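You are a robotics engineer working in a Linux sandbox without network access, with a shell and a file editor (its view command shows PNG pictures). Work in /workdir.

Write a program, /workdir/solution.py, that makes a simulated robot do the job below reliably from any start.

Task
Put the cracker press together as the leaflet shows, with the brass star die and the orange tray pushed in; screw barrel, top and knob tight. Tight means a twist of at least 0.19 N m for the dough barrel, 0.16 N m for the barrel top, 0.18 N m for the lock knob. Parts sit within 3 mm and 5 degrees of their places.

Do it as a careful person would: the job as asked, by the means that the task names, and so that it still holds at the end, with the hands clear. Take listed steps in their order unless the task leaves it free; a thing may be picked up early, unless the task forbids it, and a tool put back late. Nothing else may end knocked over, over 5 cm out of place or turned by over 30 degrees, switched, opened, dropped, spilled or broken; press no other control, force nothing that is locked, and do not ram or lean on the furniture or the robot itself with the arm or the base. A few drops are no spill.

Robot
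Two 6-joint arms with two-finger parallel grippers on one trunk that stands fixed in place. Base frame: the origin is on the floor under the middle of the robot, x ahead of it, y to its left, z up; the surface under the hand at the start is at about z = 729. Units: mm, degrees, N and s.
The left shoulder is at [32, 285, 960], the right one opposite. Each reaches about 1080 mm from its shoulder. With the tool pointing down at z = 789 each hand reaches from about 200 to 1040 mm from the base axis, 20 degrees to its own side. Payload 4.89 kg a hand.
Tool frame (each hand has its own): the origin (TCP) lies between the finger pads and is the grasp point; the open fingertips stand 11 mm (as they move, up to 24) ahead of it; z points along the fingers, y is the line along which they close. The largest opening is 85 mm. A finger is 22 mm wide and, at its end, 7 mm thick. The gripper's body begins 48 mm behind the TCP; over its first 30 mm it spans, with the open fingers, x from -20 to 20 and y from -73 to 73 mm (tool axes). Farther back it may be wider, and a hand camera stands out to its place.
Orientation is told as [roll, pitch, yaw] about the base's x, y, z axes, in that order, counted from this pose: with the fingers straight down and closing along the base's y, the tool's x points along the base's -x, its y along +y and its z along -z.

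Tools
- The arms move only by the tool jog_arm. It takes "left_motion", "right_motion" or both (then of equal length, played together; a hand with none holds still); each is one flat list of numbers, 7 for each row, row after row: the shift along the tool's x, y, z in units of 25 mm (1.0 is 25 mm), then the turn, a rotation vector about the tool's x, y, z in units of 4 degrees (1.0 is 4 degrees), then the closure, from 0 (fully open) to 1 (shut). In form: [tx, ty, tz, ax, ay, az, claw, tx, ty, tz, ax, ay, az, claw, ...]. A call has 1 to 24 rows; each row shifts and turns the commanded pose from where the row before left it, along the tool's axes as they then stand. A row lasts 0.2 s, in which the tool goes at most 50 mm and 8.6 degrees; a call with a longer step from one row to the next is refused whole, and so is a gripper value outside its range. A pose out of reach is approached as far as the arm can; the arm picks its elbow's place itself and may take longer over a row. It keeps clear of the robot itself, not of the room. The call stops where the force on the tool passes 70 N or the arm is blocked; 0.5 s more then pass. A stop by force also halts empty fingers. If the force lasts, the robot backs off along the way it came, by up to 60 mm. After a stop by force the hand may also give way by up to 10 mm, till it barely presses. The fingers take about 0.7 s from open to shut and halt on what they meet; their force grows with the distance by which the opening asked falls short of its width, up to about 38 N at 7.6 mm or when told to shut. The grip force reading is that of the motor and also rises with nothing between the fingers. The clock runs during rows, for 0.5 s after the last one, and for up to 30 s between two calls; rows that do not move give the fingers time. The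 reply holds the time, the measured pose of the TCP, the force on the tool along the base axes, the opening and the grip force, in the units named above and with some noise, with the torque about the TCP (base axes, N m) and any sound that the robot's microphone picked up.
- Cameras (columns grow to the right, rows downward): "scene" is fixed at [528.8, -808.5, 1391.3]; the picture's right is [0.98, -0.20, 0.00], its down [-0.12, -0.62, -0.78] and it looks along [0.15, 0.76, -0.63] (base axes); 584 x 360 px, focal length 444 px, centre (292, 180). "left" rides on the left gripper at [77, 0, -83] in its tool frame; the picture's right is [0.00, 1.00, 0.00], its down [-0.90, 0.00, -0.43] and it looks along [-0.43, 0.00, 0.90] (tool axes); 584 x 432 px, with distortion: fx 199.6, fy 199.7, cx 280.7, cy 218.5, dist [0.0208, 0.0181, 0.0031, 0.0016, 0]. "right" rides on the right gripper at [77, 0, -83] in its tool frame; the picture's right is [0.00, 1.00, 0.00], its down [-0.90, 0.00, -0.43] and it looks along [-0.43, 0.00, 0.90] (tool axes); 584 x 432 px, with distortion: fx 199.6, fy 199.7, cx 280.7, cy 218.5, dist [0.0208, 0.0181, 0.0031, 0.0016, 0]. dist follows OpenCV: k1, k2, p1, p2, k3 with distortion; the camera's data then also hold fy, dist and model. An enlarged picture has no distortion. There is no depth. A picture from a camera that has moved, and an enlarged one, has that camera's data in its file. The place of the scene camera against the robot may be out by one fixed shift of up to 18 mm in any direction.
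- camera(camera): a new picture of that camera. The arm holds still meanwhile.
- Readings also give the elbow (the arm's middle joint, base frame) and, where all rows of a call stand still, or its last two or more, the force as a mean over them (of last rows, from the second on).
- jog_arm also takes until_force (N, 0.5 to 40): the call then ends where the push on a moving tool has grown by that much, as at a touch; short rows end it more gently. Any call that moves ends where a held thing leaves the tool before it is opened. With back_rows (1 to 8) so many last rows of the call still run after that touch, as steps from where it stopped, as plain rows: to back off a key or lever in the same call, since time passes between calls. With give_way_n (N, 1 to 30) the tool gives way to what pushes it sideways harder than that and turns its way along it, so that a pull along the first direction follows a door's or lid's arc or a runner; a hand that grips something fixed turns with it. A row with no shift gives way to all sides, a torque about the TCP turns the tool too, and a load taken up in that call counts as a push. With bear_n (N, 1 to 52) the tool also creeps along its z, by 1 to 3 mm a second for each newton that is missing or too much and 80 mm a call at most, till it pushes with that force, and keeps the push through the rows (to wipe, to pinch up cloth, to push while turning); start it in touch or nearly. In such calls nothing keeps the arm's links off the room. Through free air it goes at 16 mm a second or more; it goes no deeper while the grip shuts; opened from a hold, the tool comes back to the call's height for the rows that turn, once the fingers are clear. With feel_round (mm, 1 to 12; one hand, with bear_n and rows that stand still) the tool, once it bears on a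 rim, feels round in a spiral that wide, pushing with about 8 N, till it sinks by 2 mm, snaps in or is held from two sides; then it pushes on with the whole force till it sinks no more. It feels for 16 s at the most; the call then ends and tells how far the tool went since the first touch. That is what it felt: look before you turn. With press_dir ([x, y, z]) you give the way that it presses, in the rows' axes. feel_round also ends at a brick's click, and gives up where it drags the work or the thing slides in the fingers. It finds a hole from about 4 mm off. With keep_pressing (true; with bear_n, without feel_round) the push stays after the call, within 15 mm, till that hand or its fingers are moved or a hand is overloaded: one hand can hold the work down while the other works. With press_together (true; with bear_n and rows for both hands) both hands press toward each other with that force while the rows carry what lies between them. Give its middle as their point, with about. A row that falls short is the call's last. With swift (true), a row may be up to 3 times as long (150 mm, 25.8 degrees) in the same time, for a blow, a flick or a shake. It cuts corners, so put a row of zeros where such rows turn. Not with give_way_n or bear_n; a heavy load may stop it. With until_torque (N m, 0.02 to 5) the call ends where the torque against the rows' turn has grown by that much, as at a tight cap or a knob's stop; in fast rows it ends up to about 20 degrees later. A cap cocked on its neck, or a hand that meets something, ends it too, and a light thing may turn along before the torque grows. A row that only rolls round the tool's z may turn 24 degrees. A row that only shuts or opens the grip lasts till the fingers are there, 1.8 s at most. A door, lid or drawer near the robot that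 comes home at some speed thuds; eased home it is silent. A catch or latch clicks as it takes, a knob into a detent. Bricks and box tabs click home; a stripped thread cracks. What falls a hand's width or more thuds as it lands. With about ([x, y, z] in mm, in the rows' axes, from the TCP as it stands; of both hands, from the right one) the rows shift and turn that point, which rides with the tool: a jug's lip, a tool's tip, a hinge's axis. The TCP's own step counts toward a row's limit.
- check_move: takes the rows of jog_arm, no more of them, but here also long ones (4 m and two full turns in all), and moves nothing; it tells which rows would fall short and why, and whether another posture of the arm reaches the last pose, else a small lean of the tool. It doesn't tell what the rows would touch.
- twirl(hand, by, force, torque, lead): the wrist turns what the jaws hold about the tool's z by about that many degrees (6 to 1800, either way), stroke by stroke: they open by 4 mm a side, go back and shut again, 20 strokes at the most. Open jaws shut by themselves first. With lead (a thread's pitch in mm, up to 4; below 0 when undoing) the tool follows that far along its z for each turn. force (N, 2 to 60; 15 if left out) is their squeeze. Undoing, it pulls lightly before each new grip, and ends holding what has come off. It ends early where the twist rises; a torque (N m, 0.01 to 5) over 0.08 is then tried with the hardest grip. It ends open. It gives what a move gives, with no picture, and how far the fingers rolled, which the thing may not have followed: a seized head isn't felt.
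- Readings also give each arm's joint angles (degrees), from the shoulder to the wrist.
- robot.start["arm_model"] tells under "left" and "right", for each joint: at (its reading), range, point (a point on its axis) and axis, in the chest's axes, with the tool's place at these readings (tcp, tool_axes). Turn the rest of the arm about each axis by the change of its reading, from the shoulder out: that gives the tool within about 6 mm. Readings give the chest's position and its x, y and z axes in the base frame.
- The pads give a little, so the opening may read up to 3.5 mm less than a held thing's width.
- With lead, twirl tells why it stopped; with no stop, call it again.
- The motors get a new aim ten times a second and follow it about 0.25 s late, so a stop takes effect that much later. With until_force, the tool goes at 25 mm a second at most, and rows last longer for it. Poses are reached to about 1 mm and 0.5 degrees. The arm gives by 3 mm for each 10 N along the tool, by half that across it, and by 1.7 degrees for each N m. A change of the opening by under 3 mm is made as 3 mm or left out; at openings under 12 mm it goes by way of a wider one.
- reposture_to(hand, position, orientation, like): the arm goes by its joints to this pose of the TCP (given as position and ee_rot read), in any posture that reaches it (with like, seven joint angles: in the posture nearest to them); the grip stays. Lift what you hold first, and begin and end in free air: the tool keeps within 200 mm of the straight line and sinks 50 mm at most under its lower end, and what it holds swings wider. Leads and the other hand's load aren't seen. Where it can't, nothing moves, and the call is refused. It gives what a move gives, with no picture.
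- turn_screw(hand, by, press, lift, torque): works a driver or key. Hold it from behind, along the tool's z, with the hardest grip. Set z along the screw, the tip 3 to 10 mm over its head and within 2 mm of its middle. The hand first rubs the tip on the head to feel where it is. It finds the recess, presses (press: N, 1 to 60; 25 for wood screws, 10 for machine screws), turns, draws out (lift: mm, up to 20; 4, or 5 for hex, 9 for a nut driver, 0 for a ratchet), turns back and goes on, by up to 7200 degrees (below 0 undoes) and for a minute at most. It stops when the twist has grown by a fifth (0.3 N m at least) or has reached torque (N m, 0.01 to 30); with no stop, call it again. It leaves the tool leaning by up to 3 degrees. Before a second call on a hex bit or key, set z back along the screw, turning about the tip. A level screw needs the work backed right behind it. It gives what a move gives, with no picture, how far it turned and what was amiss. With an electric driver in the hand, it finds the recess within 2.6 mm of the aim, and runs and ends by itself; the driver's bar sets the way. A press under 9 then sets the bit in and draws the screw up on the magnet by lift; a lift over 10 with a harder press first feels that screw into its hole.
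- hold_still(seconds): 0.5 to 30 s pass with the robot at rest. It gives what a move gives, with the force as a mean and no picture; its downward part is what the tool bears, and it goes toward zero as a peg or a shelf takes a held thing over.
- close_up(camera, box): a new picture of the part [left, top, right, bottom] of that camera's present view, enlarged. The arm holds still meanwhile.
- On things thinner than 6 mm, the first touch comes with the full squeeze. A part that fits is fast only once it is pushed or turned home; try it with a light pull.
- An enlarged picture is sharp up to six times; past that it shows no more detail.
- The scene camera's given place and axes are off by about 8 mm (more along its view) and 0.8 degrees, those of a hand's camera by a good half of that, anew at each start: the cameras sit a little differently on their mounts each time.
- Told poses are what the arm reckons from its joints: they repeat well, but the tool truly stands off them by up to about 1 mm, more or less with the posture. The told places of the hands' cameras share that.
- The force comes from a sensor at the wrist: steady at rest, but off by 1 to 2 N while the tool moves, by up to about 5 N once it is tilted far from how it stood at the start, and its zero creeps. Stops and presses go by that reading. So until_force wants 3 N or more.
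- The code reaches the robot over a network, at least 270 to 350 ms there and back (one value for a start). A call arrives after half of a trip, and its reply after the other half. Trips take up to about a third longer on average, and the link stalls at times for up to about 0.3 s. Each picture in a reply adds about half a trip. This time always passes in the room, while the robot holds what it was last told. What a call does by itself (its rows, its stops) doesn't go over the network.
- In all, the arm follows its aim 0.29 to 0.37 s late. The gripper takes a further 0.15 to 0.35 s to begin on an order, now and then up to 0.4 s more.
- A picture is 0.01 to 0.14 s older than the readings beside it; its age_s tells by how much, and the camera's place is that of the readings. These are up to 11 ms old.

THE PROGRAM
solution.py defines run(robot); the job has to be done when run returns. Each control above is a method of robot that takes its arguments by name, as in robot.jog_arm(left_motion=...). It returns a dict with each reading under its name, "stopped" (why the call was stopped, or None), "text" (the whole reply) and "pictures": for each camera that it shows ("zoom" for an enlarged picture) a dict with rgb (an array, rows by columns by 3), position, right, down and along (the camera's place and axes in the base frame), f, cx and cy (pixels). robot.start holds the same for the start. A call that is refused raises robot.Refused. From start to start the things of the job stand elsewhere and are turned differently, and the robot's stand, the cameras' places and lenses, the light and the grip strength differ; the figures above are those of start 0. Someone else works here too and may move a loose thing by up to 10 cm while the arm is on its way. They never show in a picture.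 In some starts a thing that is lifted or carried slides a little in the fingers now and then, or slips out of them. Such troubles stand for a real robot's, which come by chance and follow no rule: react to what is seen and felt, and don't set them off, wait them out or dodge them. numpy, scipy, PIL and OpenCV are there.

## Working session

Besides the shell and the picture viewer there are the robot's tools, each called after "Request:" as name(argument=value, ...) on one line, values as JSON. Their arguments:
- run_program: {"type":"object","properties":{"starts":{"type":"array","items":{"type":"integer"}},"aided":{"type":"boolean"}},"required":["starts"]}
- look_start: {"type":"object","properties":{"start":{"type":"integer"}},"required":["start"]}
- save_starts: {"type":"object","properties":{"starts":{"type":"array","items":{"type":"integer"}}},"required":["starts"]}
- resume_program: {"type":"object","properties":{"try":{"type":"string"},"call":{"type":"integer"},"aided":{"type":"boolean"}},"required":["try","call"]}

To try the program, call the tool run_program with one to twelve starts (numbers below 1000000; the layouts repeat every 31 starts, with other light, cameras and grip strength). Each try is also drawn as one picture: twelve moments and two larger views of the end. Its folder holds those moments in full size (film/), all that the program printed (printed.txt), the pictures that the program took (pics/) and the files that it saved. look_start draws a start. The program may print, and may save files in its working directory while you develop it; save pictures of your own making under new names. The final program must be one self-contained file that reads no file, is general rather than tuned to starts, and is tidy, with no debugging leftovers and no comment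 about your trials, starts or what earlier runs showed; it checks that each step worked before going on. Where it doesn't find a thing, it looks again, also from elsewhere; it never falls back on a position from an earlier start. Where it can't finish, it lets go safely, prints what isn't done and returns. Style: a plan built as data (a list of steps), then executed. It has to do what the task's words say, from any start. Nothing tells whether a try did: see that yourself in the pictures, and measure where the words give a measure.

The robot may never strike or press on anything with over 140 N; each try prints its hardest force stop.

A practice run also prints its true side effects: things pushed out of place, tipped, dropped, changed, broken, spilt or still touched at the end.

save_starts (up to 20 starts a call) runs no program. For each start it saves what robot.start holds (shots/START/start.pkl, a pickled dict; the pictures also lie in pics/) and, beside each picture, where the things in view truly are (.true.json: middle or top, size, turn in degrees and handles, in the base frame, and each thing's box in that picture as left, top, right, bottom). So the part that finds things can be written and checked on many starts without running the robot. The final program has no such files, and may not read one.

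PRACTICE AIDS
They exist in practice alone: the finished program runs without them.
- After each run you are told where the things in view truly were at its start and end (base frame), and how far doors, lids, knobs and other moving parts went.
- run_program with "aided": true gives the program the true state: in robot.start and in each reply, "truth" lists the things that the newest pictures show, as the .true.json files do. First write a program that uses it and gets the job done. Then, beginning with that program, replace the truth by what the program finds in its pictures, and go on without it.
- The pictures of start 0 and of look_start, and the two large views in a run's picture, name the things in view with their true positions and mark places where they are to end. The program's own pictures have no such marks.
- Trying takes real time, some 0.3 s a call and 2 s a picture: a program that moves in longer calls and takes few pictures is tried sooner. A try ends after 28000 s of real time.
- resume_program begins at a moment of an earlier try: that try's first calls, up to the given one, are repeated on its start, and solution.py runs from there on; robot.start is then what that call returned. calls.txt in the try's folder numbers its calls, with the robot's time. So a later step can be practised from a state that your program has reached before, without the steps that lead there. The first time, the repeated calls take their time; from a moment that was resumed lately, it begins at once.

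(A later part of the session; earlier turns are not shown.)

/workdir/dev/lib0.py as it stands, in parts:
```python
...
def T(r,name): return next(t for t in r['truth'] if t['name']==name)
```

View /workdir/tmp/a.png

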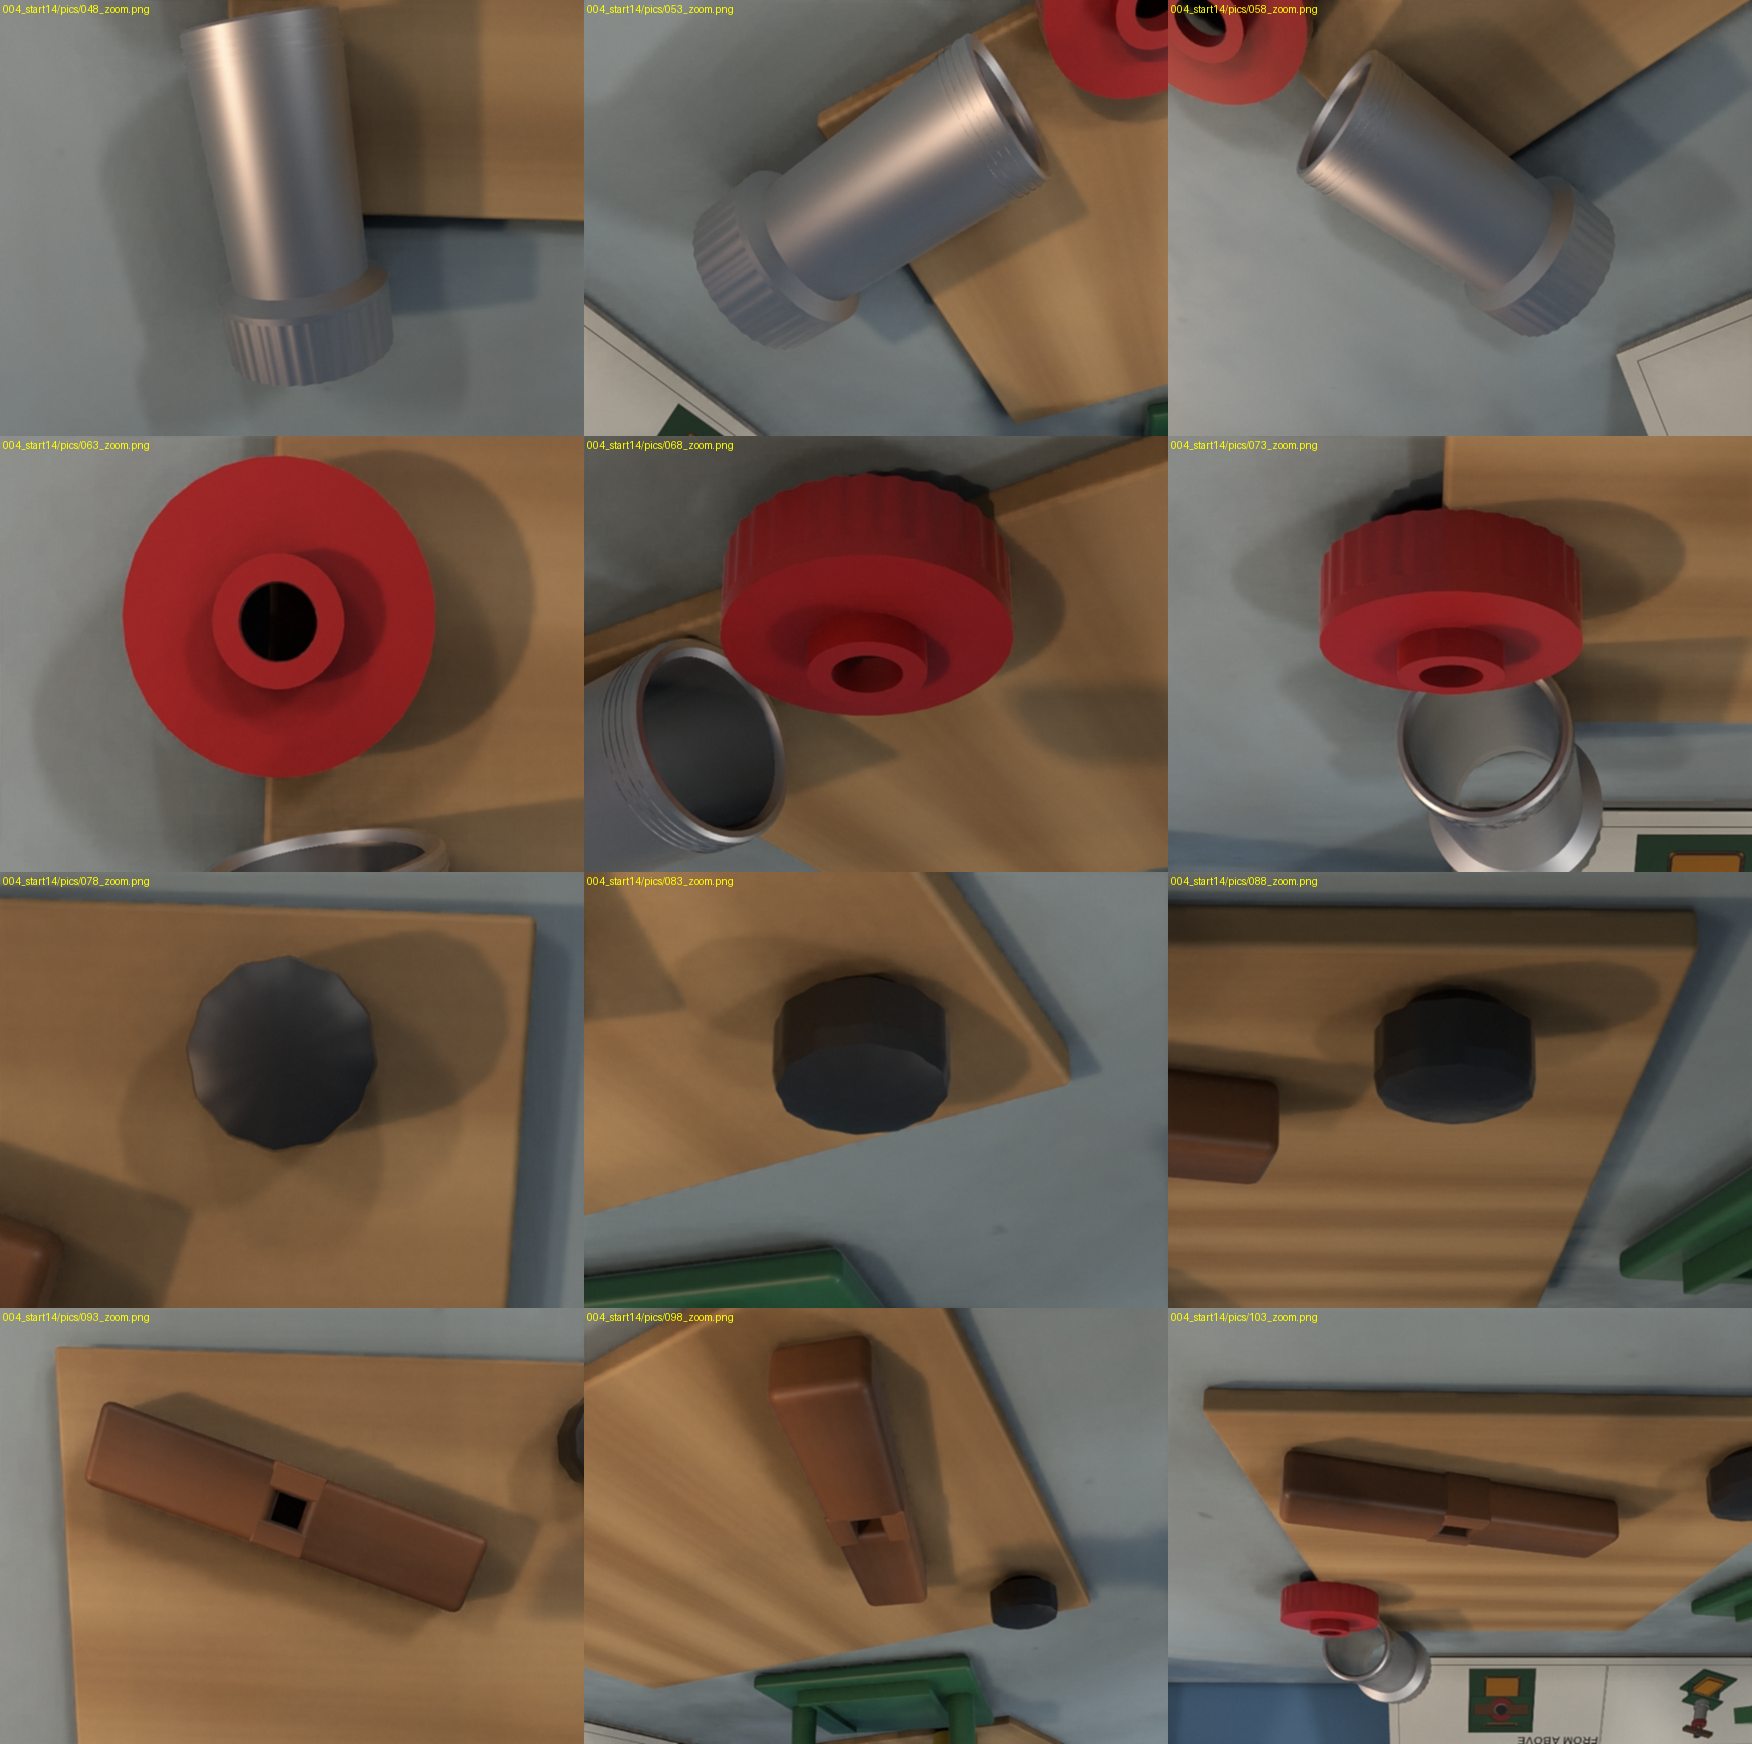

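View /workdir/tmp/b.png

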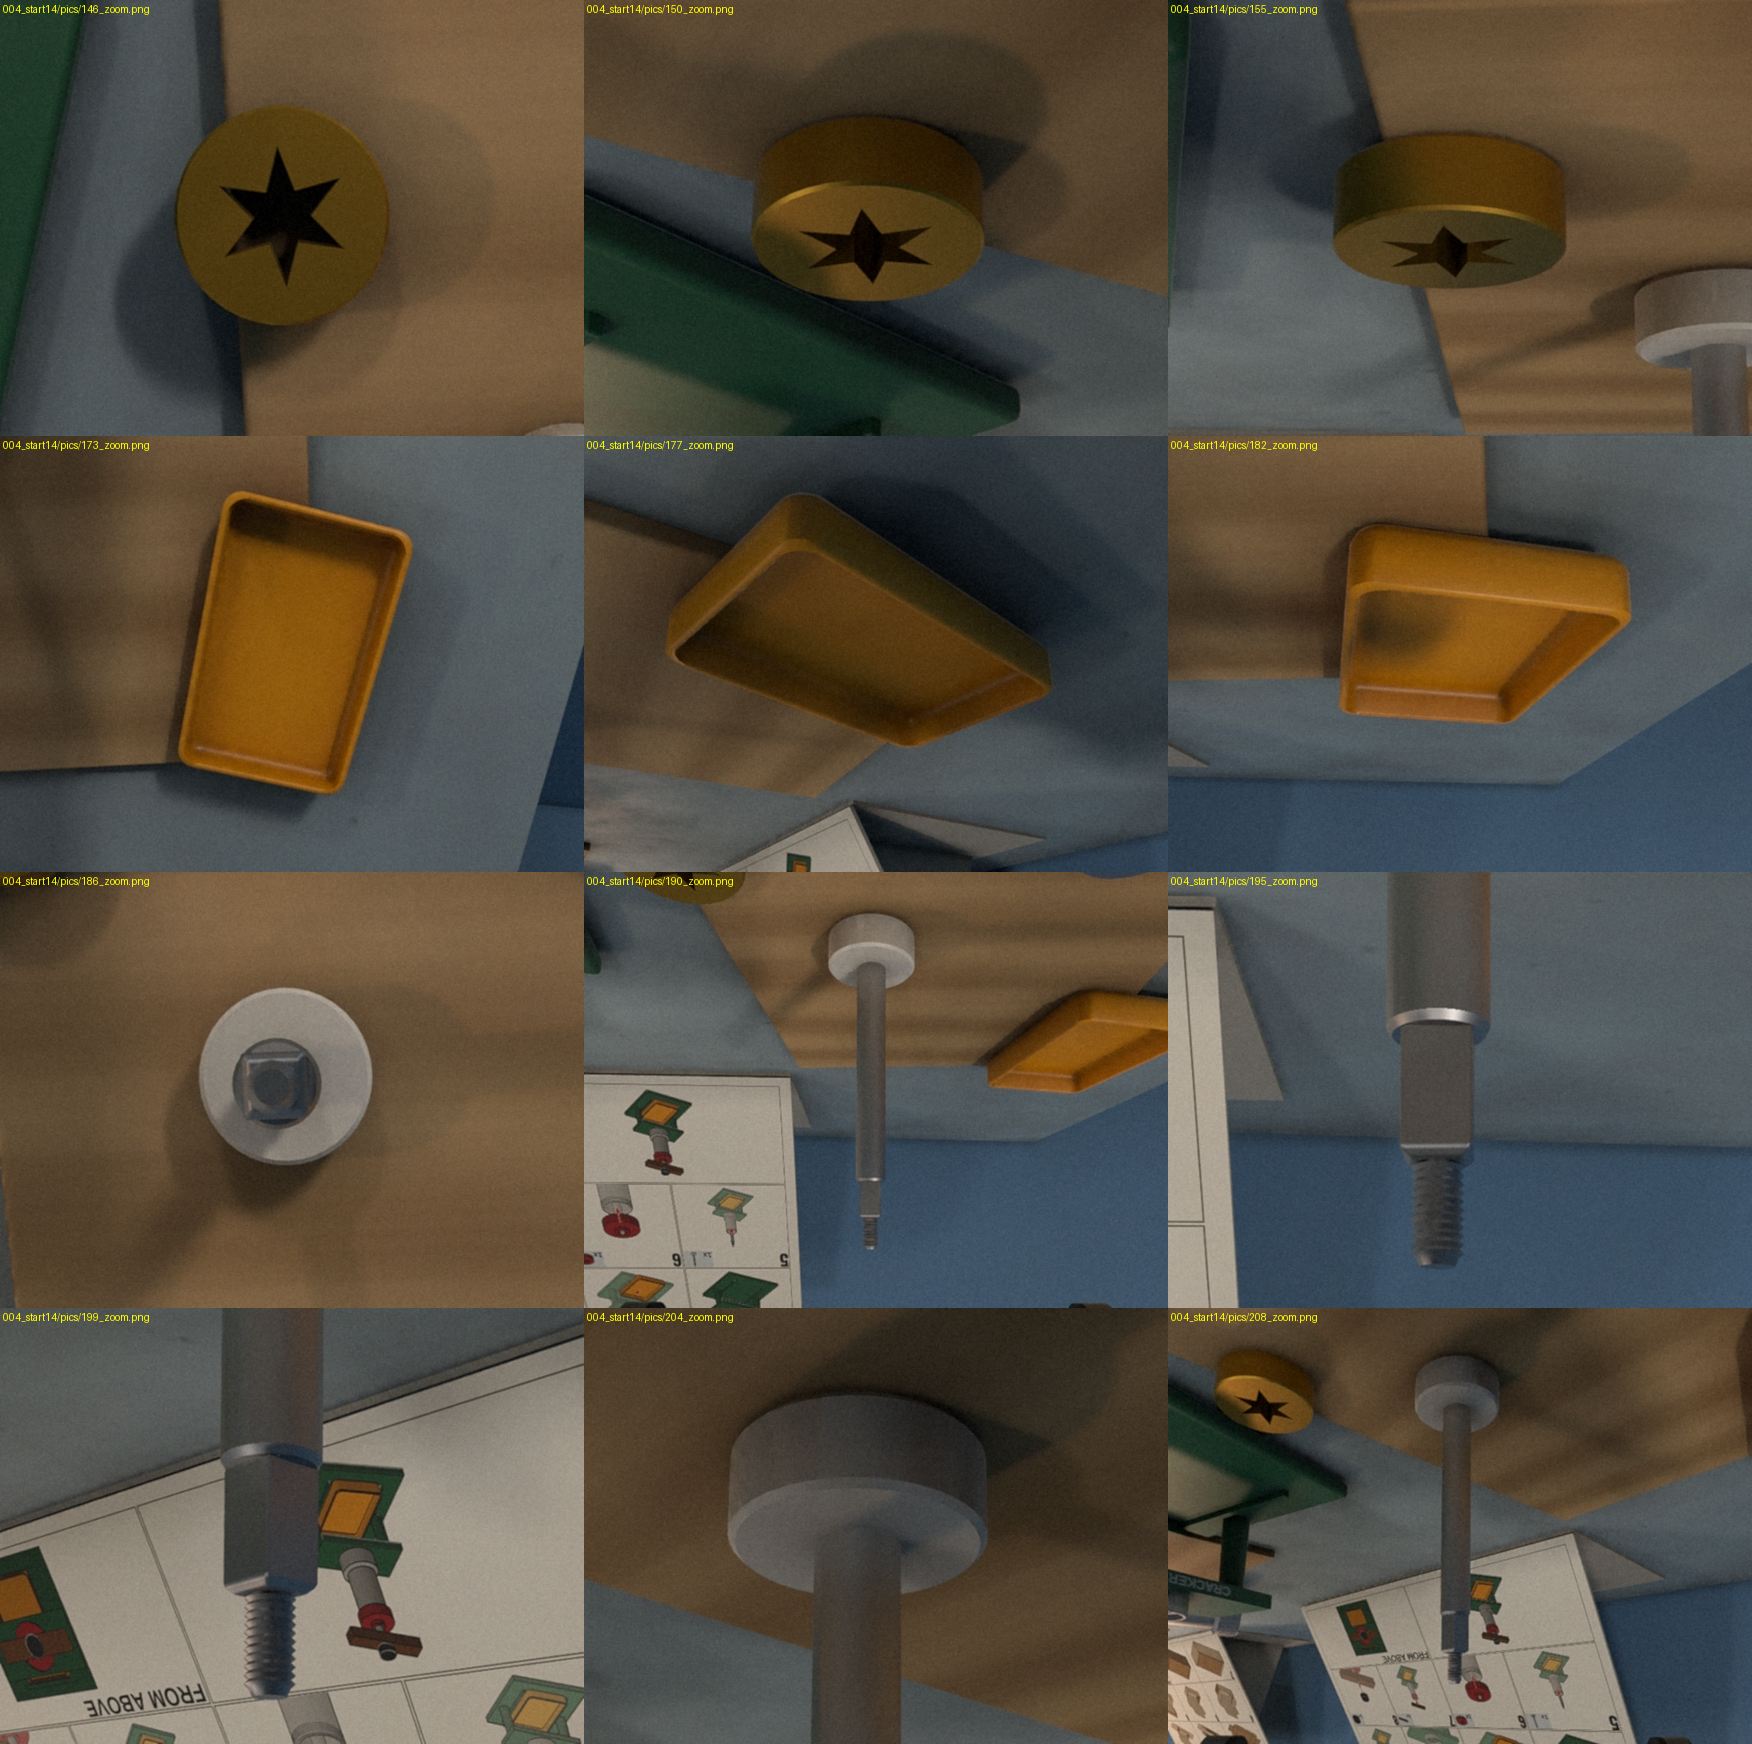

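View /workdir/tmp/c.png

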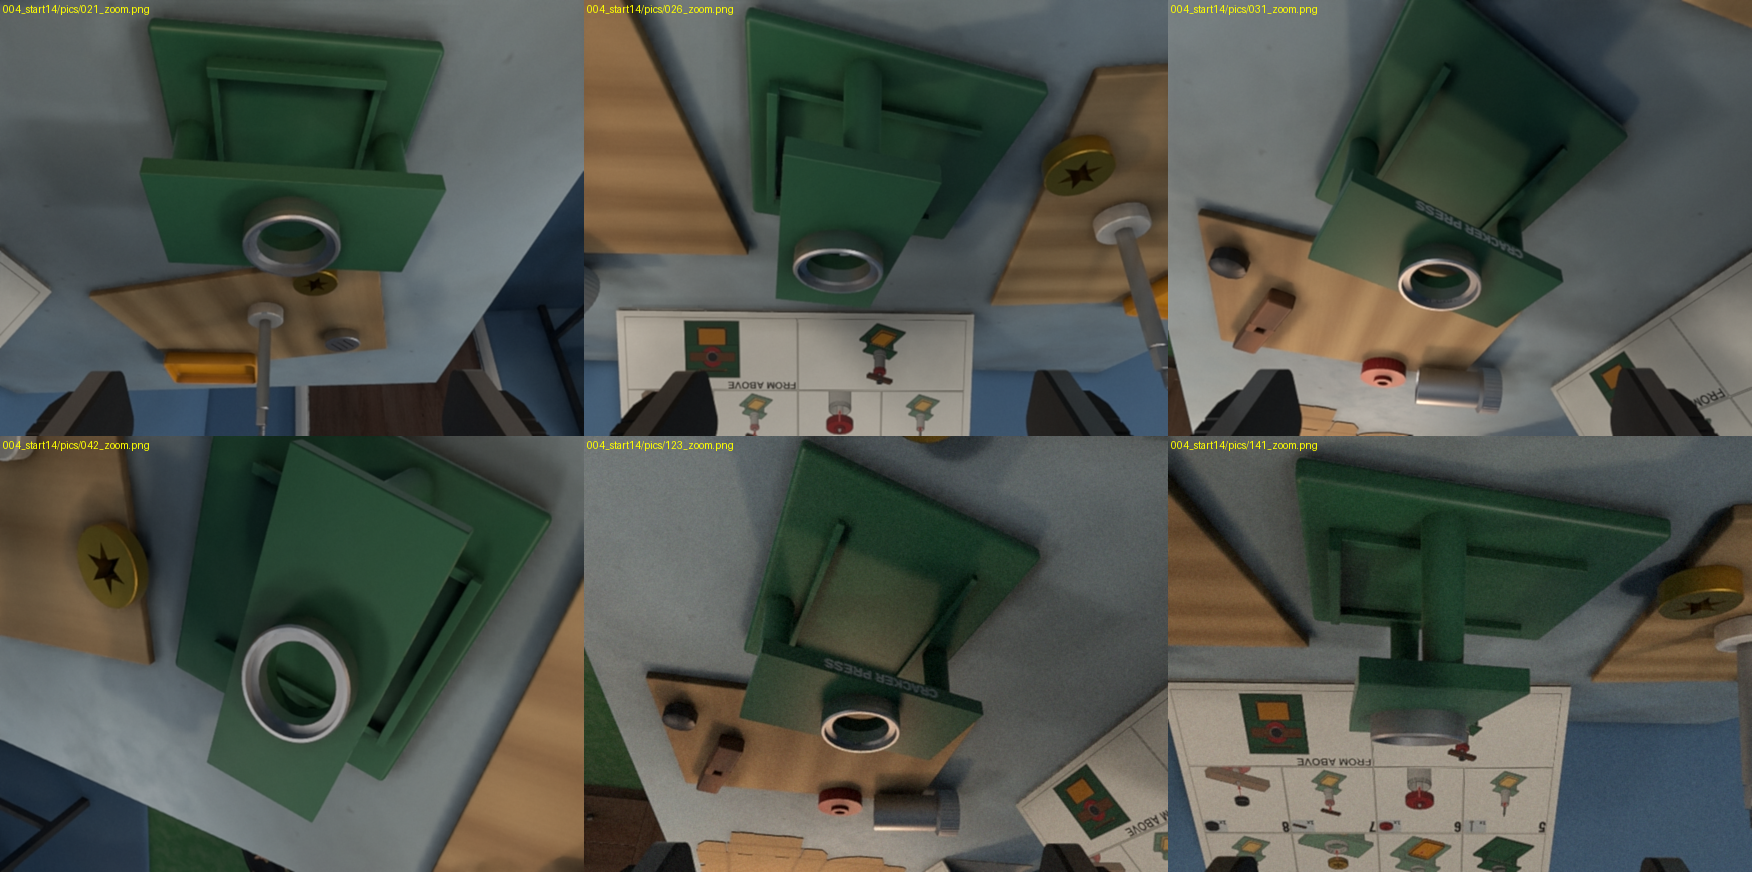

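```bash
cd /workdir; grep -n "short\|stop" runs/004_start14/printed.txt | cut -c1-400; mkdir -p src; cat > src/01_head.py <<'EOF'
"""Assemble the cracker press as its leaflet shows."""
import itertools

import cv2
import numpy as np
from scipy import ndimage
from scipy.spatial.transform import Rotation

# ---------------------------------------------------------------- geometry
# A pose is a 4 x 4 matrix; lengths are mm and angles degrees.

X, Y, Z = np.eye(3)


def unit(v):
    v = np.asarray(v, float)
    return v / np.maximum(np.linalg.norm(v, axis=-1, keepdims=True), 1e-9)


def length(v):
    return float(np.linalg.norm(v))


def wrap(angle, period=360.0):
    return (angle + period / 2) % period - period / 2


def shift(x, y=None, z=None):
    pose = np.eye(4)
    pose[:3, 3] = x if y is None else (x, y, z)
    return pose


def turn(axis, angle, about=(0, 0, 0)):
    x, y, z = unit(axis)
    cross = np.array([[0, -z, y], [z, 0, -x], [-y, x, 0]])
    a = np.radians(angle)
    pose = np.eye(4)
    pose[:3, :3] += np.sin(a) * cross + (1 - np.cos(a)) * cross @ cross
    pose[:3, 3] = about - pose[:3, :3] @ about
    return pose


def inverse(pose):
    back = np.eye(4)
    back[:3, :3] = pose[:3, :3].T
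    back[:3, 3] = -pose[:3, 3] @ pose[:3, :3]
    return back


def carry(pose, points):
    return np.asarray(points, float) @ pose[:3, :3].T + pose[:3, 3]


def place(pose):
    return pose[:3, 3].copy()


def rotation_vector(pose):
    return Rotation.from_matrix(pose[:3, :3]).as_rotvec(degrees=True)


def angle_between(a, b):
    return float(np.degrees(np.arccos(np.clip(unit(a) @ unit(b), -1, 1))))


def heading(v):
    return float(np.degrees(np.arctan2(v[1], v[0])))


def tilt(pose):
    return angle_between(pose[:3, 2], Z)


def swing(a, b, about=(0, 0, 0)):
    """The shortest turn that takes the direction a to the direction b."""
    axis = np.cross(a, b)
    if length(axis) < 1e-6:
        axis = np.cross(a, (0.6, 0.8, 0.01))
    return turn(axis, angle_between(a, b), about)


def nudge(step, about=(0, 0, 0)):
    """The motion of six numbers: a shift and a rotation vector."""
    return shift(step[:3]) @ turn(step[3:], length(step[3:]), about)


def pointing_down(point, yaw=0.0):
    return shift(point) @ turn(Z, yaw) @ turn(Y, 180)

EOF
cat > src/02_shapes.py <<'EOF'

# ------------------------------------------------------------------ shapes


def outline(half_x, half_y, corner, centre=(0, 0)):
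    """A rectangle with rounded corners, anticlockwise; a circle if all three sizes are equal."""
    if corner >= max(half_x, half_y):
        a = np.radians(np.arange(0, 360, 7.5))
        return corner * np.c_[np.cos(a), np.sin(a)] + centre
    points = []
    for k, (sx, sy) in enumerate([(1, 1), (-1, 1), (-1, -1), (1, -1)]):
        for a in np.radians(90 * k + (np.linspace(0, 90, 5) if corner > 0 else np.zeros(1))):
            points.append((sx * (half_x - corner) + corner * np.cos(a),
                           sy * (half_y - corner) + corner * np.sin(a)))
    return np.array(points) + centre


def level(points, z):
    return np.c_[points, np.full(len(points), float(z))]


def circle(radius, z, centre=(0, 0)):
    return level(outline(radius, radius, radius, centre), z)


def lathe(*profile, centre=(0, 0)):
    """A convex solid of revolution, as a stack of loops, from (radius, z) pairs."""
    return np.array([circle(r, z, centre) for r, z in profile])


def block(half_x, half_y, low, high, corner=0.0, ease=0.0, centre=(0, 0)):
    """A box, as a stack of loops; ease rounds its top and bottom edges."""
    levels = [(0, low), (0, high)]
    if ease:
        arc = [(ease * (1 - np.sin(a)), ease * (1 - np.cos(a))) for a in np.radians([0, 30, 60, 90])]
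        levels = [(d, low + z) for d, z in arc] + [(d, high - z) for d, z in arc[::-1]]
    return np.array([level(outline(half_x - d, half_y - d, corner - d, centre), z) for d, z in levels])


class Shape:
    """Convex solids and marks on their upper faces, sampled along every edge that a camera may see."""

    def __init__(self, solids, marks=(), spacing=2.5):
        self.solids = solids
        self.planes = []
        edges = []
        for loops in solids:
            ahead = np.roll(loops, -1, axis=1)
            sides = unit(np.cross(ahead[:-1] - loops[:-1], loops[1:] - loops[:-1]))
            cap = np.tile(Z, (1, loops.shape[1], 1))
            faces = np.concatenate([-cap, sides, cap])
            edges.append(np.stack([loops, ahead, faces[:-1], faces[1:]], 2).reshape(-1, 4, 3))
            edges.append(np.stack([loops[:-1], loops[1:], sides, np.roll(sides, 1, 1)], 2).reshape(-1, 4, 3))
            normals = np.vstack([sides.reshape(-1, 3), -Z, Z])
            through = np.vstack([loops[:-1].reshape(-1, 3), loops[0, 0], loops[-1, 0]])
            self.planes.append((normals, (normals * through).sum(1)))
        for loop in marks:
            up = np.tile(Z, (len(loop), 1))
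            edges.append(np.stack([loop, np.roll(loop, -1, 0), up, up], 1))
        start, end, left, right = np.concatenate(edges).transpose(1, 0, 2)
        size = np.linalg.norm(end - start, axis=1)
        count = np.ceil(size / spacing).astype(int)
        edge = np.repeat(np.arange(len(size)), count)
        along = np.concatenate([(np.arange(n) + 0.5) / n for n in count])
        self.points = start[edge] + along[:, None] * (end - start)[edge]
        self.tangents = unit(end - start)[edge]
        self.left, self.right = left[edge], right[edge]
        self.sharp = (self.left * self.right).sum(1) < 0.75
        self.share = (size / count)[edge] / spacing
        self.corners = np.vstack([s.reshape(-1, 3) for s in solids])
        self.middle = (self.corners.min(0) + self.corners.max(0)) / 2
        self.radius = np.linalg.norm(self.corners - self.middle, axis=1).max()
        self.height = self.corners[:, 2].max()

    def crossed(self, points, rays, margin):
        """Which stretches from points to points + rays pass through a solid grown by margin."""
        hit = np.zeros(len(points), bool)
        for normals, offsets in self.planes:
            gap = offsets + margin - points @ normals.T
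            rate = rays @ normals.T
            rate[np.abs(rate) < 1e-9] = 1e-9
            t = gap / rate
            hit |= np.where(rate < 0, t, 0).max(1) < np.where(rate > 0, t, 1).min(1)
        return hit

    def seen_from(self, eye):
        """Indices of the edge samples in sight, and their outward directions (zero off the silhouette)."""
        rays = eye - self.points
        a, b = (rays * self.left).sum(1) > 0, (rays * self.right).sum(1) > 0
        index = np.flatnonzero((a != b) | (self.sharp & a))
        index = index[~self.crossed(self.points[index], rays[index], -0.15)]
        out = unit(np.cross(self.tangents[index], rays[index]))
        out *= np.sign((out * (self.left + self.right)[index]).sum(1))[:, None]
        backed = self.crossed(self.points[index] + 0.6 * out - rays[index], 2 * rays[index], 0)
        return index, out * (~backed & (a != b)[index])[:, None]

EOF
cat > dev/geofit.py <<'EOF'
import sys,pickle
for f in ('01_head','02_shapes'): exec(open(f'/workdir/src/{f}.py').read())
class V:
    def __init__(s,e):
        p=e['pic']; s.rgb=np.asarray(p['rgb']); s.f,s.cx,s.cy=p['f'],p['cx'],p['cy']; s.h=e['h']
        s.told=np.eye(4); s.told[:3,:3]=Rotation.from_matrix(np.array([p['right'],p['down'],p['along']]).T).as_matrix(); s.told[:3,3]=p['position']
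        L=np.log(cv2.GaussianBlur(s.rgb.astype(np.float32),(0,0),0.9)+12)
        s.F=np.dstack([L.mean(2),1.5*(L[...,0]-L[...,1]),1.2*(L[...,2]-L[...,1])]).astype(np.float32)
    def cam(s,c): return s.told@nudge(c[s.h])
    def proj(s,P,c):
        q=carry(inverse(s.cam(c)),P); return q[:,:2]/q[:,2:]*s.f+[s.cx-.5,s.cy-.5]
def measure(v,uv,n,k):
    t=np.arange(-k-1,k+2.); tt=np.c_[-n[:,1],n[:,0]]
    pr=0
    for o in (-1.5,0,1.5):
        g=(uv+o*tt)[:,None]+t[None,:,None]*n[:,None]
        pr=pr+cv2.remap(v.F,g[...,0].astype(np.float32),g[...,1].astype(np.float32),cv2.INTER_LINEAR,borderMode=cv2.BORDER_REPLICATE)/3
    G=np.linalg.norm(np.diff(pr,axis=1),axis=2); tm=(t[1:]+t[:-1])/2
    pk=np.zeros_like(G,bool); pk[:,1:-1]=(G[:,1:-1]>=G[:,2:])&(G[:,1:-1]>=G[:,:-2])
    S=np.sqrt(G)*pk*np.exp(-(tm/k)**2)
    j=np.clip(S.argmax(1),1,G.shape[1]-2); i=np.arange(len(j))
    a,b,c=G[i,j-1],G[i,j],G[i,j+1]
    d=tm[j]+np.clip(0.5*(a-c)/np.minimum(a-2*b+c,-1e-6),-.5,.5)
    return d,b*pk[i,j]
def fit(make,par,free,pose,views,cal,dof,calfree=(),ks=(16,12,8,8,5,5,3,3,3,2,2)):
    par=dict(par)
    for k in ks:
        sh=make(par); ds=[]
        for n in free:
            for e in (1e-3,-1e-3):
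                s2=make({**par,n:par[n]+e})
                if len(s2.points)==len(sh.points): break
            ds.append((s2.points-sh.points)/e if len(s2.points)==len(sh.points) else 0*sh.points)
        mid=carry(pose,sh.middle); Js=[];rs=[];ws=[]
        for v in views:
            idx,out=sh.seen_from(carry(inverse(pose),place(v.cam(cal))))
            P=carry(pose,sh.points[idx]); uv=v.proj(P,cal)
            ok=(uv[:,0]>3)&(uv[:,0]<v.rgb.shape[1]-4)&(uv[:,1]>3)&(uv[:,1]<v.rgb.shape[0]-4)
            idx,P,uv=idx[ok],P[ok],uv[ok]
            if not len(idx): continue
            t=v.proj(P+sh.tangents[idx]@pose[:3,:3].T*.1,cal)-uv; n=unit(np.c_[-t[:,1],t[:,0]])
            d,g=measure(v,uv,n,k)
            cols=[v.proj(carry(nudge(np.eye(6)[i]*1e-3,mid),P),cal) for i in dof]
            cols+=[v.proj(P,{**cal,h:cal[h]+np.eye(6)[i]*1e-3}) for h in calfree for i in range(6)]
            cols+=[v.proj(P+1e-3*D[idx]@pose[:3,:3].T,cal) for D in ds]
            Js.append(np.array([((c-uv)*n).sum(1)/1e-3 for c in cols]).T); rs.append(d); ws.append(sh.share[idx]*np.clip(g/0.04,0,1)**2)
        J=np.vstack(Js);r=np.concatenate(rs);w=np.concatenate(ws); x=np.zeros(J.shape[1])
        for sc in (k,k/2,k/3,k/4,k/4):
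            ww=w/(1+((r-J@x)/max(sc,.7))**2)
            x=np.linalg.solve(J.T@(J*ww[:,None])+np.eye(len(x))*2,J.T@(ww*r))
        st=np.zeros(6); st[list(dof)]=x[:len(dof)]; pose=nudge(st,mid)@pose; o=len(dof)
        for h in calfree: cal[h]=cal[h]+x[o:o+6]; o+=6
        for n,dx in zip(free,x[o:]): par[n]+=dx
    print('rms',np.sqrt((ww*r*r).sum()/ww.sum()).round(2),{k:round(float(v),2) for k,v in par.items()},carry(pose,sh.middle).round(2),round(heading(pose[:3,0]),2),round(tilt(pose),2),{h:cal[h].round(2) for h in calfree})
    return par,pose
def draw(sh,pose,views,cal,out,cols=3):
    ims=[]
    for v in views:
        im=v.rgb.copy(); im=np.clip(im*1.4,0,255).astype(np.uint8)
        idx,o=sh.seen_from(carry(inverse(pose),place(v.cam(cal))))
        for u,oo in zip(v.proj(carry(pose,sh.points[idx]),cal),o):
            if np.abs(u).max()<2000: cv2.circle(im,tuple(int(x) for x in u*16),10,(255,255,0) if oo.any() else (0,255,255),-1,cv2.LINE_AA,4)
        c=np.zeros((440,590,3),np.uint8); c[:min(440,im.shape[0]),:min(590,im.shape[1])]=im[:440,:590]; ims.append(c)
    if out is None: return ims
    grid(ims,out,cols)
def grid(ims,out,cols=3):
    while len(ims)%cols: ims.append(ims[0]*0)
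    cv2.imwrite(out,np.vstack([np.hstack(ims[i:i+cols]) for i in range(0,len(ims),cols)])[...,::-1])
def stand(p):
    return Shape([block(70,75,0,p['bz'],3.01,3,centre=(0,p['by'])),block(p['bx'],p['bw'],p['b0'],p['b1']),lathe((p['rr'],p['b1']),(p['rr'],p['rt'])),
      *[lathe((p['pr'],p['bz']),(p['pr'],p['b0']),centre=(s*p['px'],0)) for s in(1,-1)],
      *[block(p['lw'],p['ll'],p['bz'],p['lz'],centre=(s*p['lx'],p['ly'])) for s in(1,-1)],block(p['sx'],p['sw'],p['bz'],p['sz'],centre=(0,p['sy']))],[circle(p['ri'],p['riz'])])
SP=dict(bz=10,by=-15,bx=70.1,bw=30.1,b0=70.2,b1=80.1,rr=23,rt=92,pr=9,px=58,lw=2,ll=50.1,lz=15.1,lx=41,ly=-12,sx=44,sw=2.4,sz=19,sy=42,ri=17,riz=89)
if __name__=='__main__':
    log=pickle.load(open('/workdir/runs/004_start14/log.pkl','rb'))
    vs=[V(e) for e in log if e['name']=='press stand']
    cal={'left':np.zeros(6),'right':np.zeros(6)}
    pose=shift(749,-15,736)@turn(Z,165)@shift(0,15,0)
    par,pose=fit(stand,SP,['by','bw','b1','rr'],pose,vs,cal,(0,1,2,5),('left','right'),ks=(24,20,16,12,8))
    par,pose=fit(stand,par,list(SP),pose,vs,cal,(0,1,2,5),('left','right'),ks=(8,6,5,4,4,3,3,3))
    draw(stand(par),pose,vs[:8]+vs[-1:],cal,'/workdir/tmp/a.png')
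    pickle.dump(cal,open('/workdir/tmp/cal14.pkl','wb'))
EOF
time python3 dev/geofit.py
```

```text
8:press stand[ 723.2 -161.1  900.1] 52.3 [738.8, -82.2, 965.4] [-26.9, -17.8, -167.4] F [-1.2, -2.1, -0.3] T [0.29, -0.13, -0.19] w 85.2 0.1 None ['right hand out of reach, approached as far as the arm can: row 1 (row 1: joint 6 at its end (1 is at the shoulder); short by 5.0 mm and 6.0 degrees)']
35:catch tray[963.8 297.  895.7] 234.2 [927.9, 289.7, 928.2] [0.2, 4.5, 0.0] F [-0.6, 0.3, 0.4] T [-0.04, -0.09, 0.01] w 85.2 0.1 None ['left hand out of reach, approached as far as the arm can: row 1 (row 1: joint 3 at its end (1 is at the shoulder); short by 24.0 mm and 4.0 degrees)']
rms 1.32 {'bz': 10.0, 'by': -20.16, 'bx': 70.1, 'bw': 32.34, 'b0': 70.2, 'b1': 78.39, 'rr': 23.51, 'rt': 92.0, 'pr': 9.0, 'px': 58.0, 'lw': 2.0, 'll': 50.1, 'lz': 15.1, 'lx': 41.0, 'ly': -12.0, 'sx': 44.0, 'sw': 2.4, 'sz': 19.0, 'sy': 42.0, 'ri': 17.0, 'riz': 89.0} [749.52 -14.77 782.81] 165.66 0.0 {'left': array([ 2.02, -1.19,  5.96, -0.2 ,  0.16, -0.38]), 'right': array([ 1.81,  2.81,  5.74, -0.34, -0.11,  0.14])}
rms 0.55 {'bz': 9.59, 'by': -20.01, 'bx': 65.85, 'bw': 31.99, 'b0': 68.14, 'b1': 77.55, 'rr': 23.69, 'rt': 89.01, 'pr': 8.62, 'px': 56.2, 'lw': 1.99, 'll': 50.59, 'lz': 14.08, 'lx': 41.24, 'ly': -11.69, 'sx': 42.84, 'sw': 2.67, 'sz': 19.42, 'sy': 41.63, 'ri': 17.0, 'riz': 89.0} [749.44 -15.   782.17] 165.64 0.0 {'left': array([ 1.48, -1.04,  7.59, -0.08,  0.26, -0.37]), 'right': array([ 2.01,  3.81,  7.47, -0.04, -0.14,  0.13])}
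real	0m3.633s
user	0m6.321s
sys	0m0.276s
```

View /workdir/tmp/a.png

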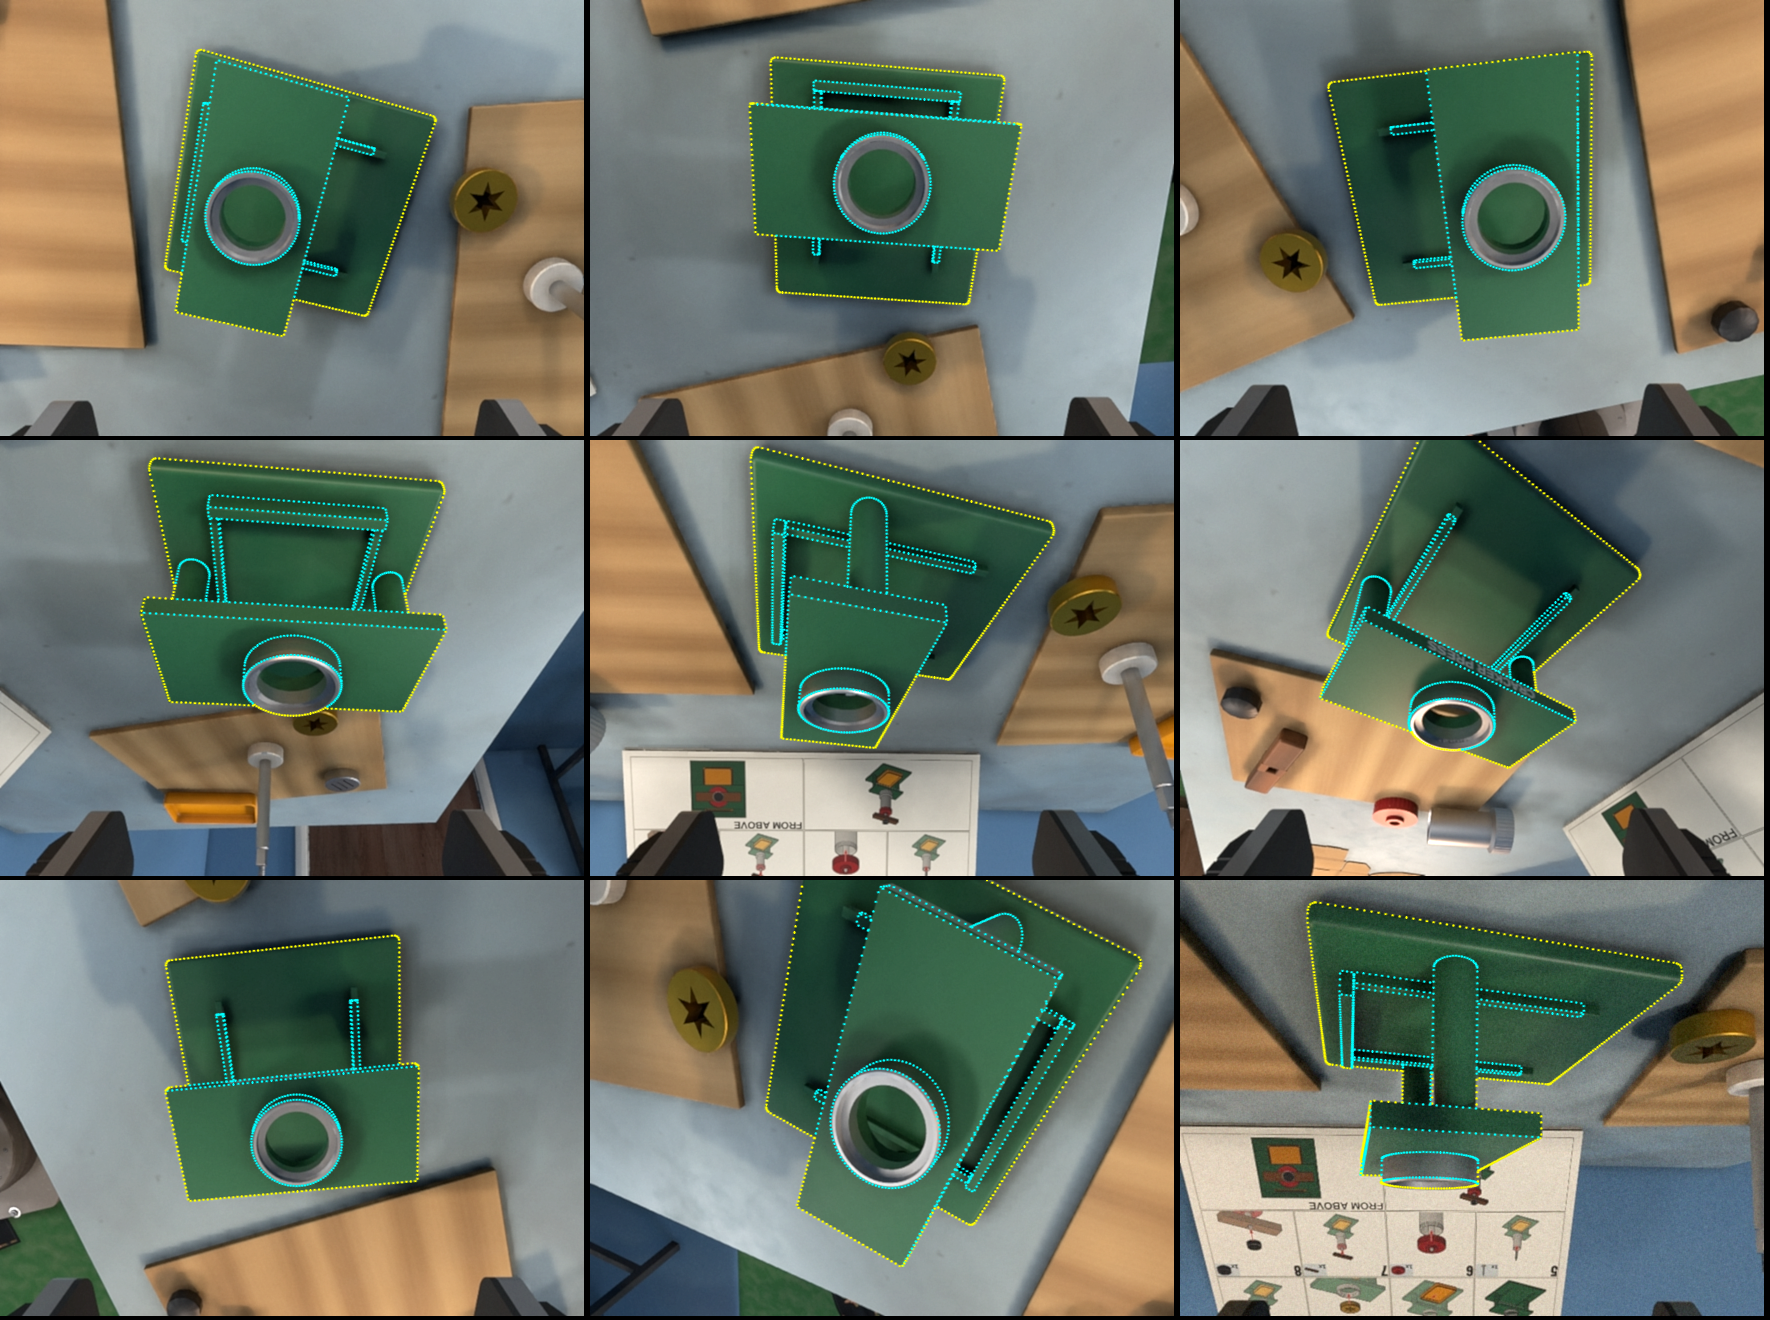

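```bash
cd /workdir; cat > dev/geofit2.py <<'EOF'
__name__='x'
exec(open('/workdir/dev/geofit.py').read())
log=pickle.load(open('/workdir/runs/004_start14/log.pkl','rb'))
cal=pickle.load(open('/workdir/tmp/cal14.pkl','rb'))
def vs(n): return [V(e) for e in log if e['name']==n]
ims=[]
def stand(p):
    return Shape([block(70,75,0,10,p['e']+.01,p['e'],centre=(0,-20)),block(p['bx'],p['bw'],p['b0'],p['b1']),lathe((p['rr'],p['b1']),(p['rr'],p['rt'])),
      *[lathe((p['pr'],10),(p['pr'],p['b0']),centre=(s*p['px'],0)) for s in(1,-1)],
      *[block(p['lw'],p['ll'],10,p['lz'],centre=(s*p['lx'],p['ly'])) for s in(1,-1)],block(p['sx'],p['sw'],10,p['sz'],centre=(0,p['sy']))])
SP=dict(e=2.5,bx=66.1,bw=32.1,b0=68.2,b1=78.1,rr=23.6,rt=89,pr=9,px=56,lw=2,ll=54.1,lz=14.1,lx=41,ly=-15,sx=43,sw=2.4,sz=19.5,sy=41.6)
par,pose=fit(stand,SP,list(SP),shift(749.4,-15,736.3)@turn(Z,165.6)@shift(0,20,0),vs('press stand'),cal,(0,1,2,5),('left','right'),ks=(5,4,4,3,3,3,2,2))
def go(n,make,par,pose,dof):
    v=vs(n); print(n)
    par,pose=fit(make,par,[],pose,v,cal,dof,ks=(14,10,8))
    par,pose=fit(make,par,list(par),pose,v,cal,dof,ks=(14,12,10,8,6,5,4,4,3,3))
    ims.extend(draw(make(par),pose,v,cal,None))
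go('dough barrel',lambda p:Shape([lathe((p['R'],0),(p['R'],p['a']),(p['r'],p['b'])),lathe((p['r'],p['b']),(p['r'],p['L']))],[circle(p['ri'],p['L'])]),dict(R=28,a=20.1,b=26,r=22,L=100,ri=19),shift(847,-308,765)@turn(Z,99)@turn(X,-90)@shift(0,0,-50),range(6))
go('barrel top',lambda p:Shape([lathe((p['R'],0),(p['R'],p['a'])),lathe((p['r'],p['a']),(p['r'],p['L']))],[circle(p['ri'],p['L'])]),dict(R=27,a=16,r=11,L=22,ri=6.5),shift(758,-322,744),range(3))
go('lock knob',lambda p:Shape([lathe((p['r'],0),(p['r'],p['a'])),lathe((p['R'],p['a']),(p['R'],p['L']))]),dict(R=14,a=4,r=9,L=17),shift(604,-156,744),range(2))
go('plunger handle',lambda p:Shape([block(p['a'],p['b'],0,p['L'],p['e']+.01,p['e'])],[level(outline(p['h'],p['h'],0),p['L'])]),dict(a=58,b=12,L=16,e=2.5,h=4.5),shift(623,-249,744)@turn(Z,-110),(0,1,2,5))
grid(ims,'/workdir/tmp/a.png'); ims=[]
go('star die',lambda p:Shape([lathe((p['R'],0),(p['R'],p['L']))]),dict(R=20,L=13),shift(750,109,744),range(3))
go('catch tray',lambda p:Shape([block(p['a'],p['b'],0,p['L'],p['c'])],[level(outline(p['a']-p['w'],p['b']-p['w'],p['c']-p['w']),p['L'])]),dict(a=38,b=58,L=18,c=8,w=3),shift(912,297,744)@turn(Z,-103),(0,1,2,5))
go('plunger',lambda p:Shape([lathe((p['R'],0),(p['R'],p['a'])),lathe((p['r'],p['a']),(p['r'],p['b'])),block(p['s'],p['s'],p['b'],p['c']),lathe((p['t'],p['c']),(p['t'],p['L']))]),dict(R=18,a=14,r=6,b=104,s=4,c=119.1,t=2.8,L=131),shift(809,168,744)@turn(Z,-87),(0,1,2,5))
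grid(ims,'/workdir/tmp/b.png')
EOF
python3 dev/geofit2.py
```

```text
rms 0.51 {'e': 3.73, 'bx': 65.63, 'bw': 31.86, 'b0': 68.25, 'b1': 77.75, 'rr': 23.68, 'rt': 89.13, 'pr': 8.66, 'px': 56.13, 'lw': 2.0, 'll': 54.29, 'lz': 14.35, 'lx': 41.15, 'ly': -15.4, 'sx': 42.79, 'sw': 2.67, 'sz': 19.65, 'sy': 41.58} [749.42 -14.96 782.07] 165.63 0.0 {'left': array([ 1.52, -0.92,  8.12, -0.03,  0.25, -0.36]), 'right': array([ 2.09,  3.85,  7.85, -0.01, -0.15,  0.13])}
dough barrel
rms 1.06 {'R': 28.0, 'a': 20.1, 'b': 26.0, 'r': 22.0, 'L': 100.0, 'ri': 19.0} [ 848.03 -308.1   764.47] 98.77 90.25 {}
rms 0.45 {'R': 28.11, 'a': 22.31, 'b': 25.89, 'r': 22.17, 'L': 99.97, 'ri': 19.0} [ 848.04 -308.11  764.44] 98.75 90.05 {}
barrel top
rms 1.2 {'R': 27.0, 'a': 16.0, 'r': 11.0, 'L': 22.0, 'ri': 6.5} [ 758.07 -322.36  754.44] 0.0 0.0 {}
rms 0.69 {'R': 26.96, 'a': 15.66, 'r': 11.05, 'L': 21.52, 'ri': 6.5} [ 757.93 -322.39  754.42] 0.0 0.0 {}
lock knob
rms 2.29 {'R': 14.0, 'a': 4.0, 'r': 9.0, 'L': 17.0} [ 603.84 -156.33  752.5 ] 0.0 0.0 {}
rms 0.79 {'R': 13.17, 'a': 3.09, 'r': 9.54, 'L': 14.58} [ 604.59 -155.93  751.29] 0.0 0.0 {}
plunger handle
rms 1.02 {'a': 58.0, 'b': 12.0, 'L': 16.0, 'e': 2.5, 'h': 4.5} [ 624.12 -248.84  751.39] -109.64 0.0 {}
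rms 0.52 {'a': 57.56, 'b': 11.77, 'L': 15.0, 'e': 1.64, 'h': 4.5} [ 623.93 -248.93  751.53] -109.52 0.0 {}
star die
rms 1.58 {'R': 20.0, 'L': 13.0} [749.99 109.26 749.8 ] 0.0 0.0 {}
rms 0.69 {'R': 20.01, 'L': 11.55} [749.96 109.3  750.11] 0.0 0.0 {}
catch tray
rms 1.59 {'a': 38.0, 'b': 58.0, 'L': 18.0, 'c': 8.0, 'w': 3.0} [911.99 296.33 751.96] -102.46 0.0 {}
rms 0.65 {'a': 37.62, 'b': 57.31, 'L': 16.27, 'c': 6.0, 'w': 3.0} [911.86 296.25 752.63] -102.61 0.0 {}
plunger
rms 1.26 {'R': 18.0, 'a': 14.0, 'r': 6.0, 'b': 104.0, 's': 4.0, 'c': 119.1, 't': 2.8, 'L': 131.0} [808.69 167.49 808.73] -88.7 0.0 {}
rms 0.59 {'R': 18.18, 'a': 11.62, 'r': 5.98, 'b': 102.7, 's': 3.93, 'c': 116.99, 't': 2.79, 'L': 129.4} [808.67 167.56 809.65] -88.56 0.0 {}
```

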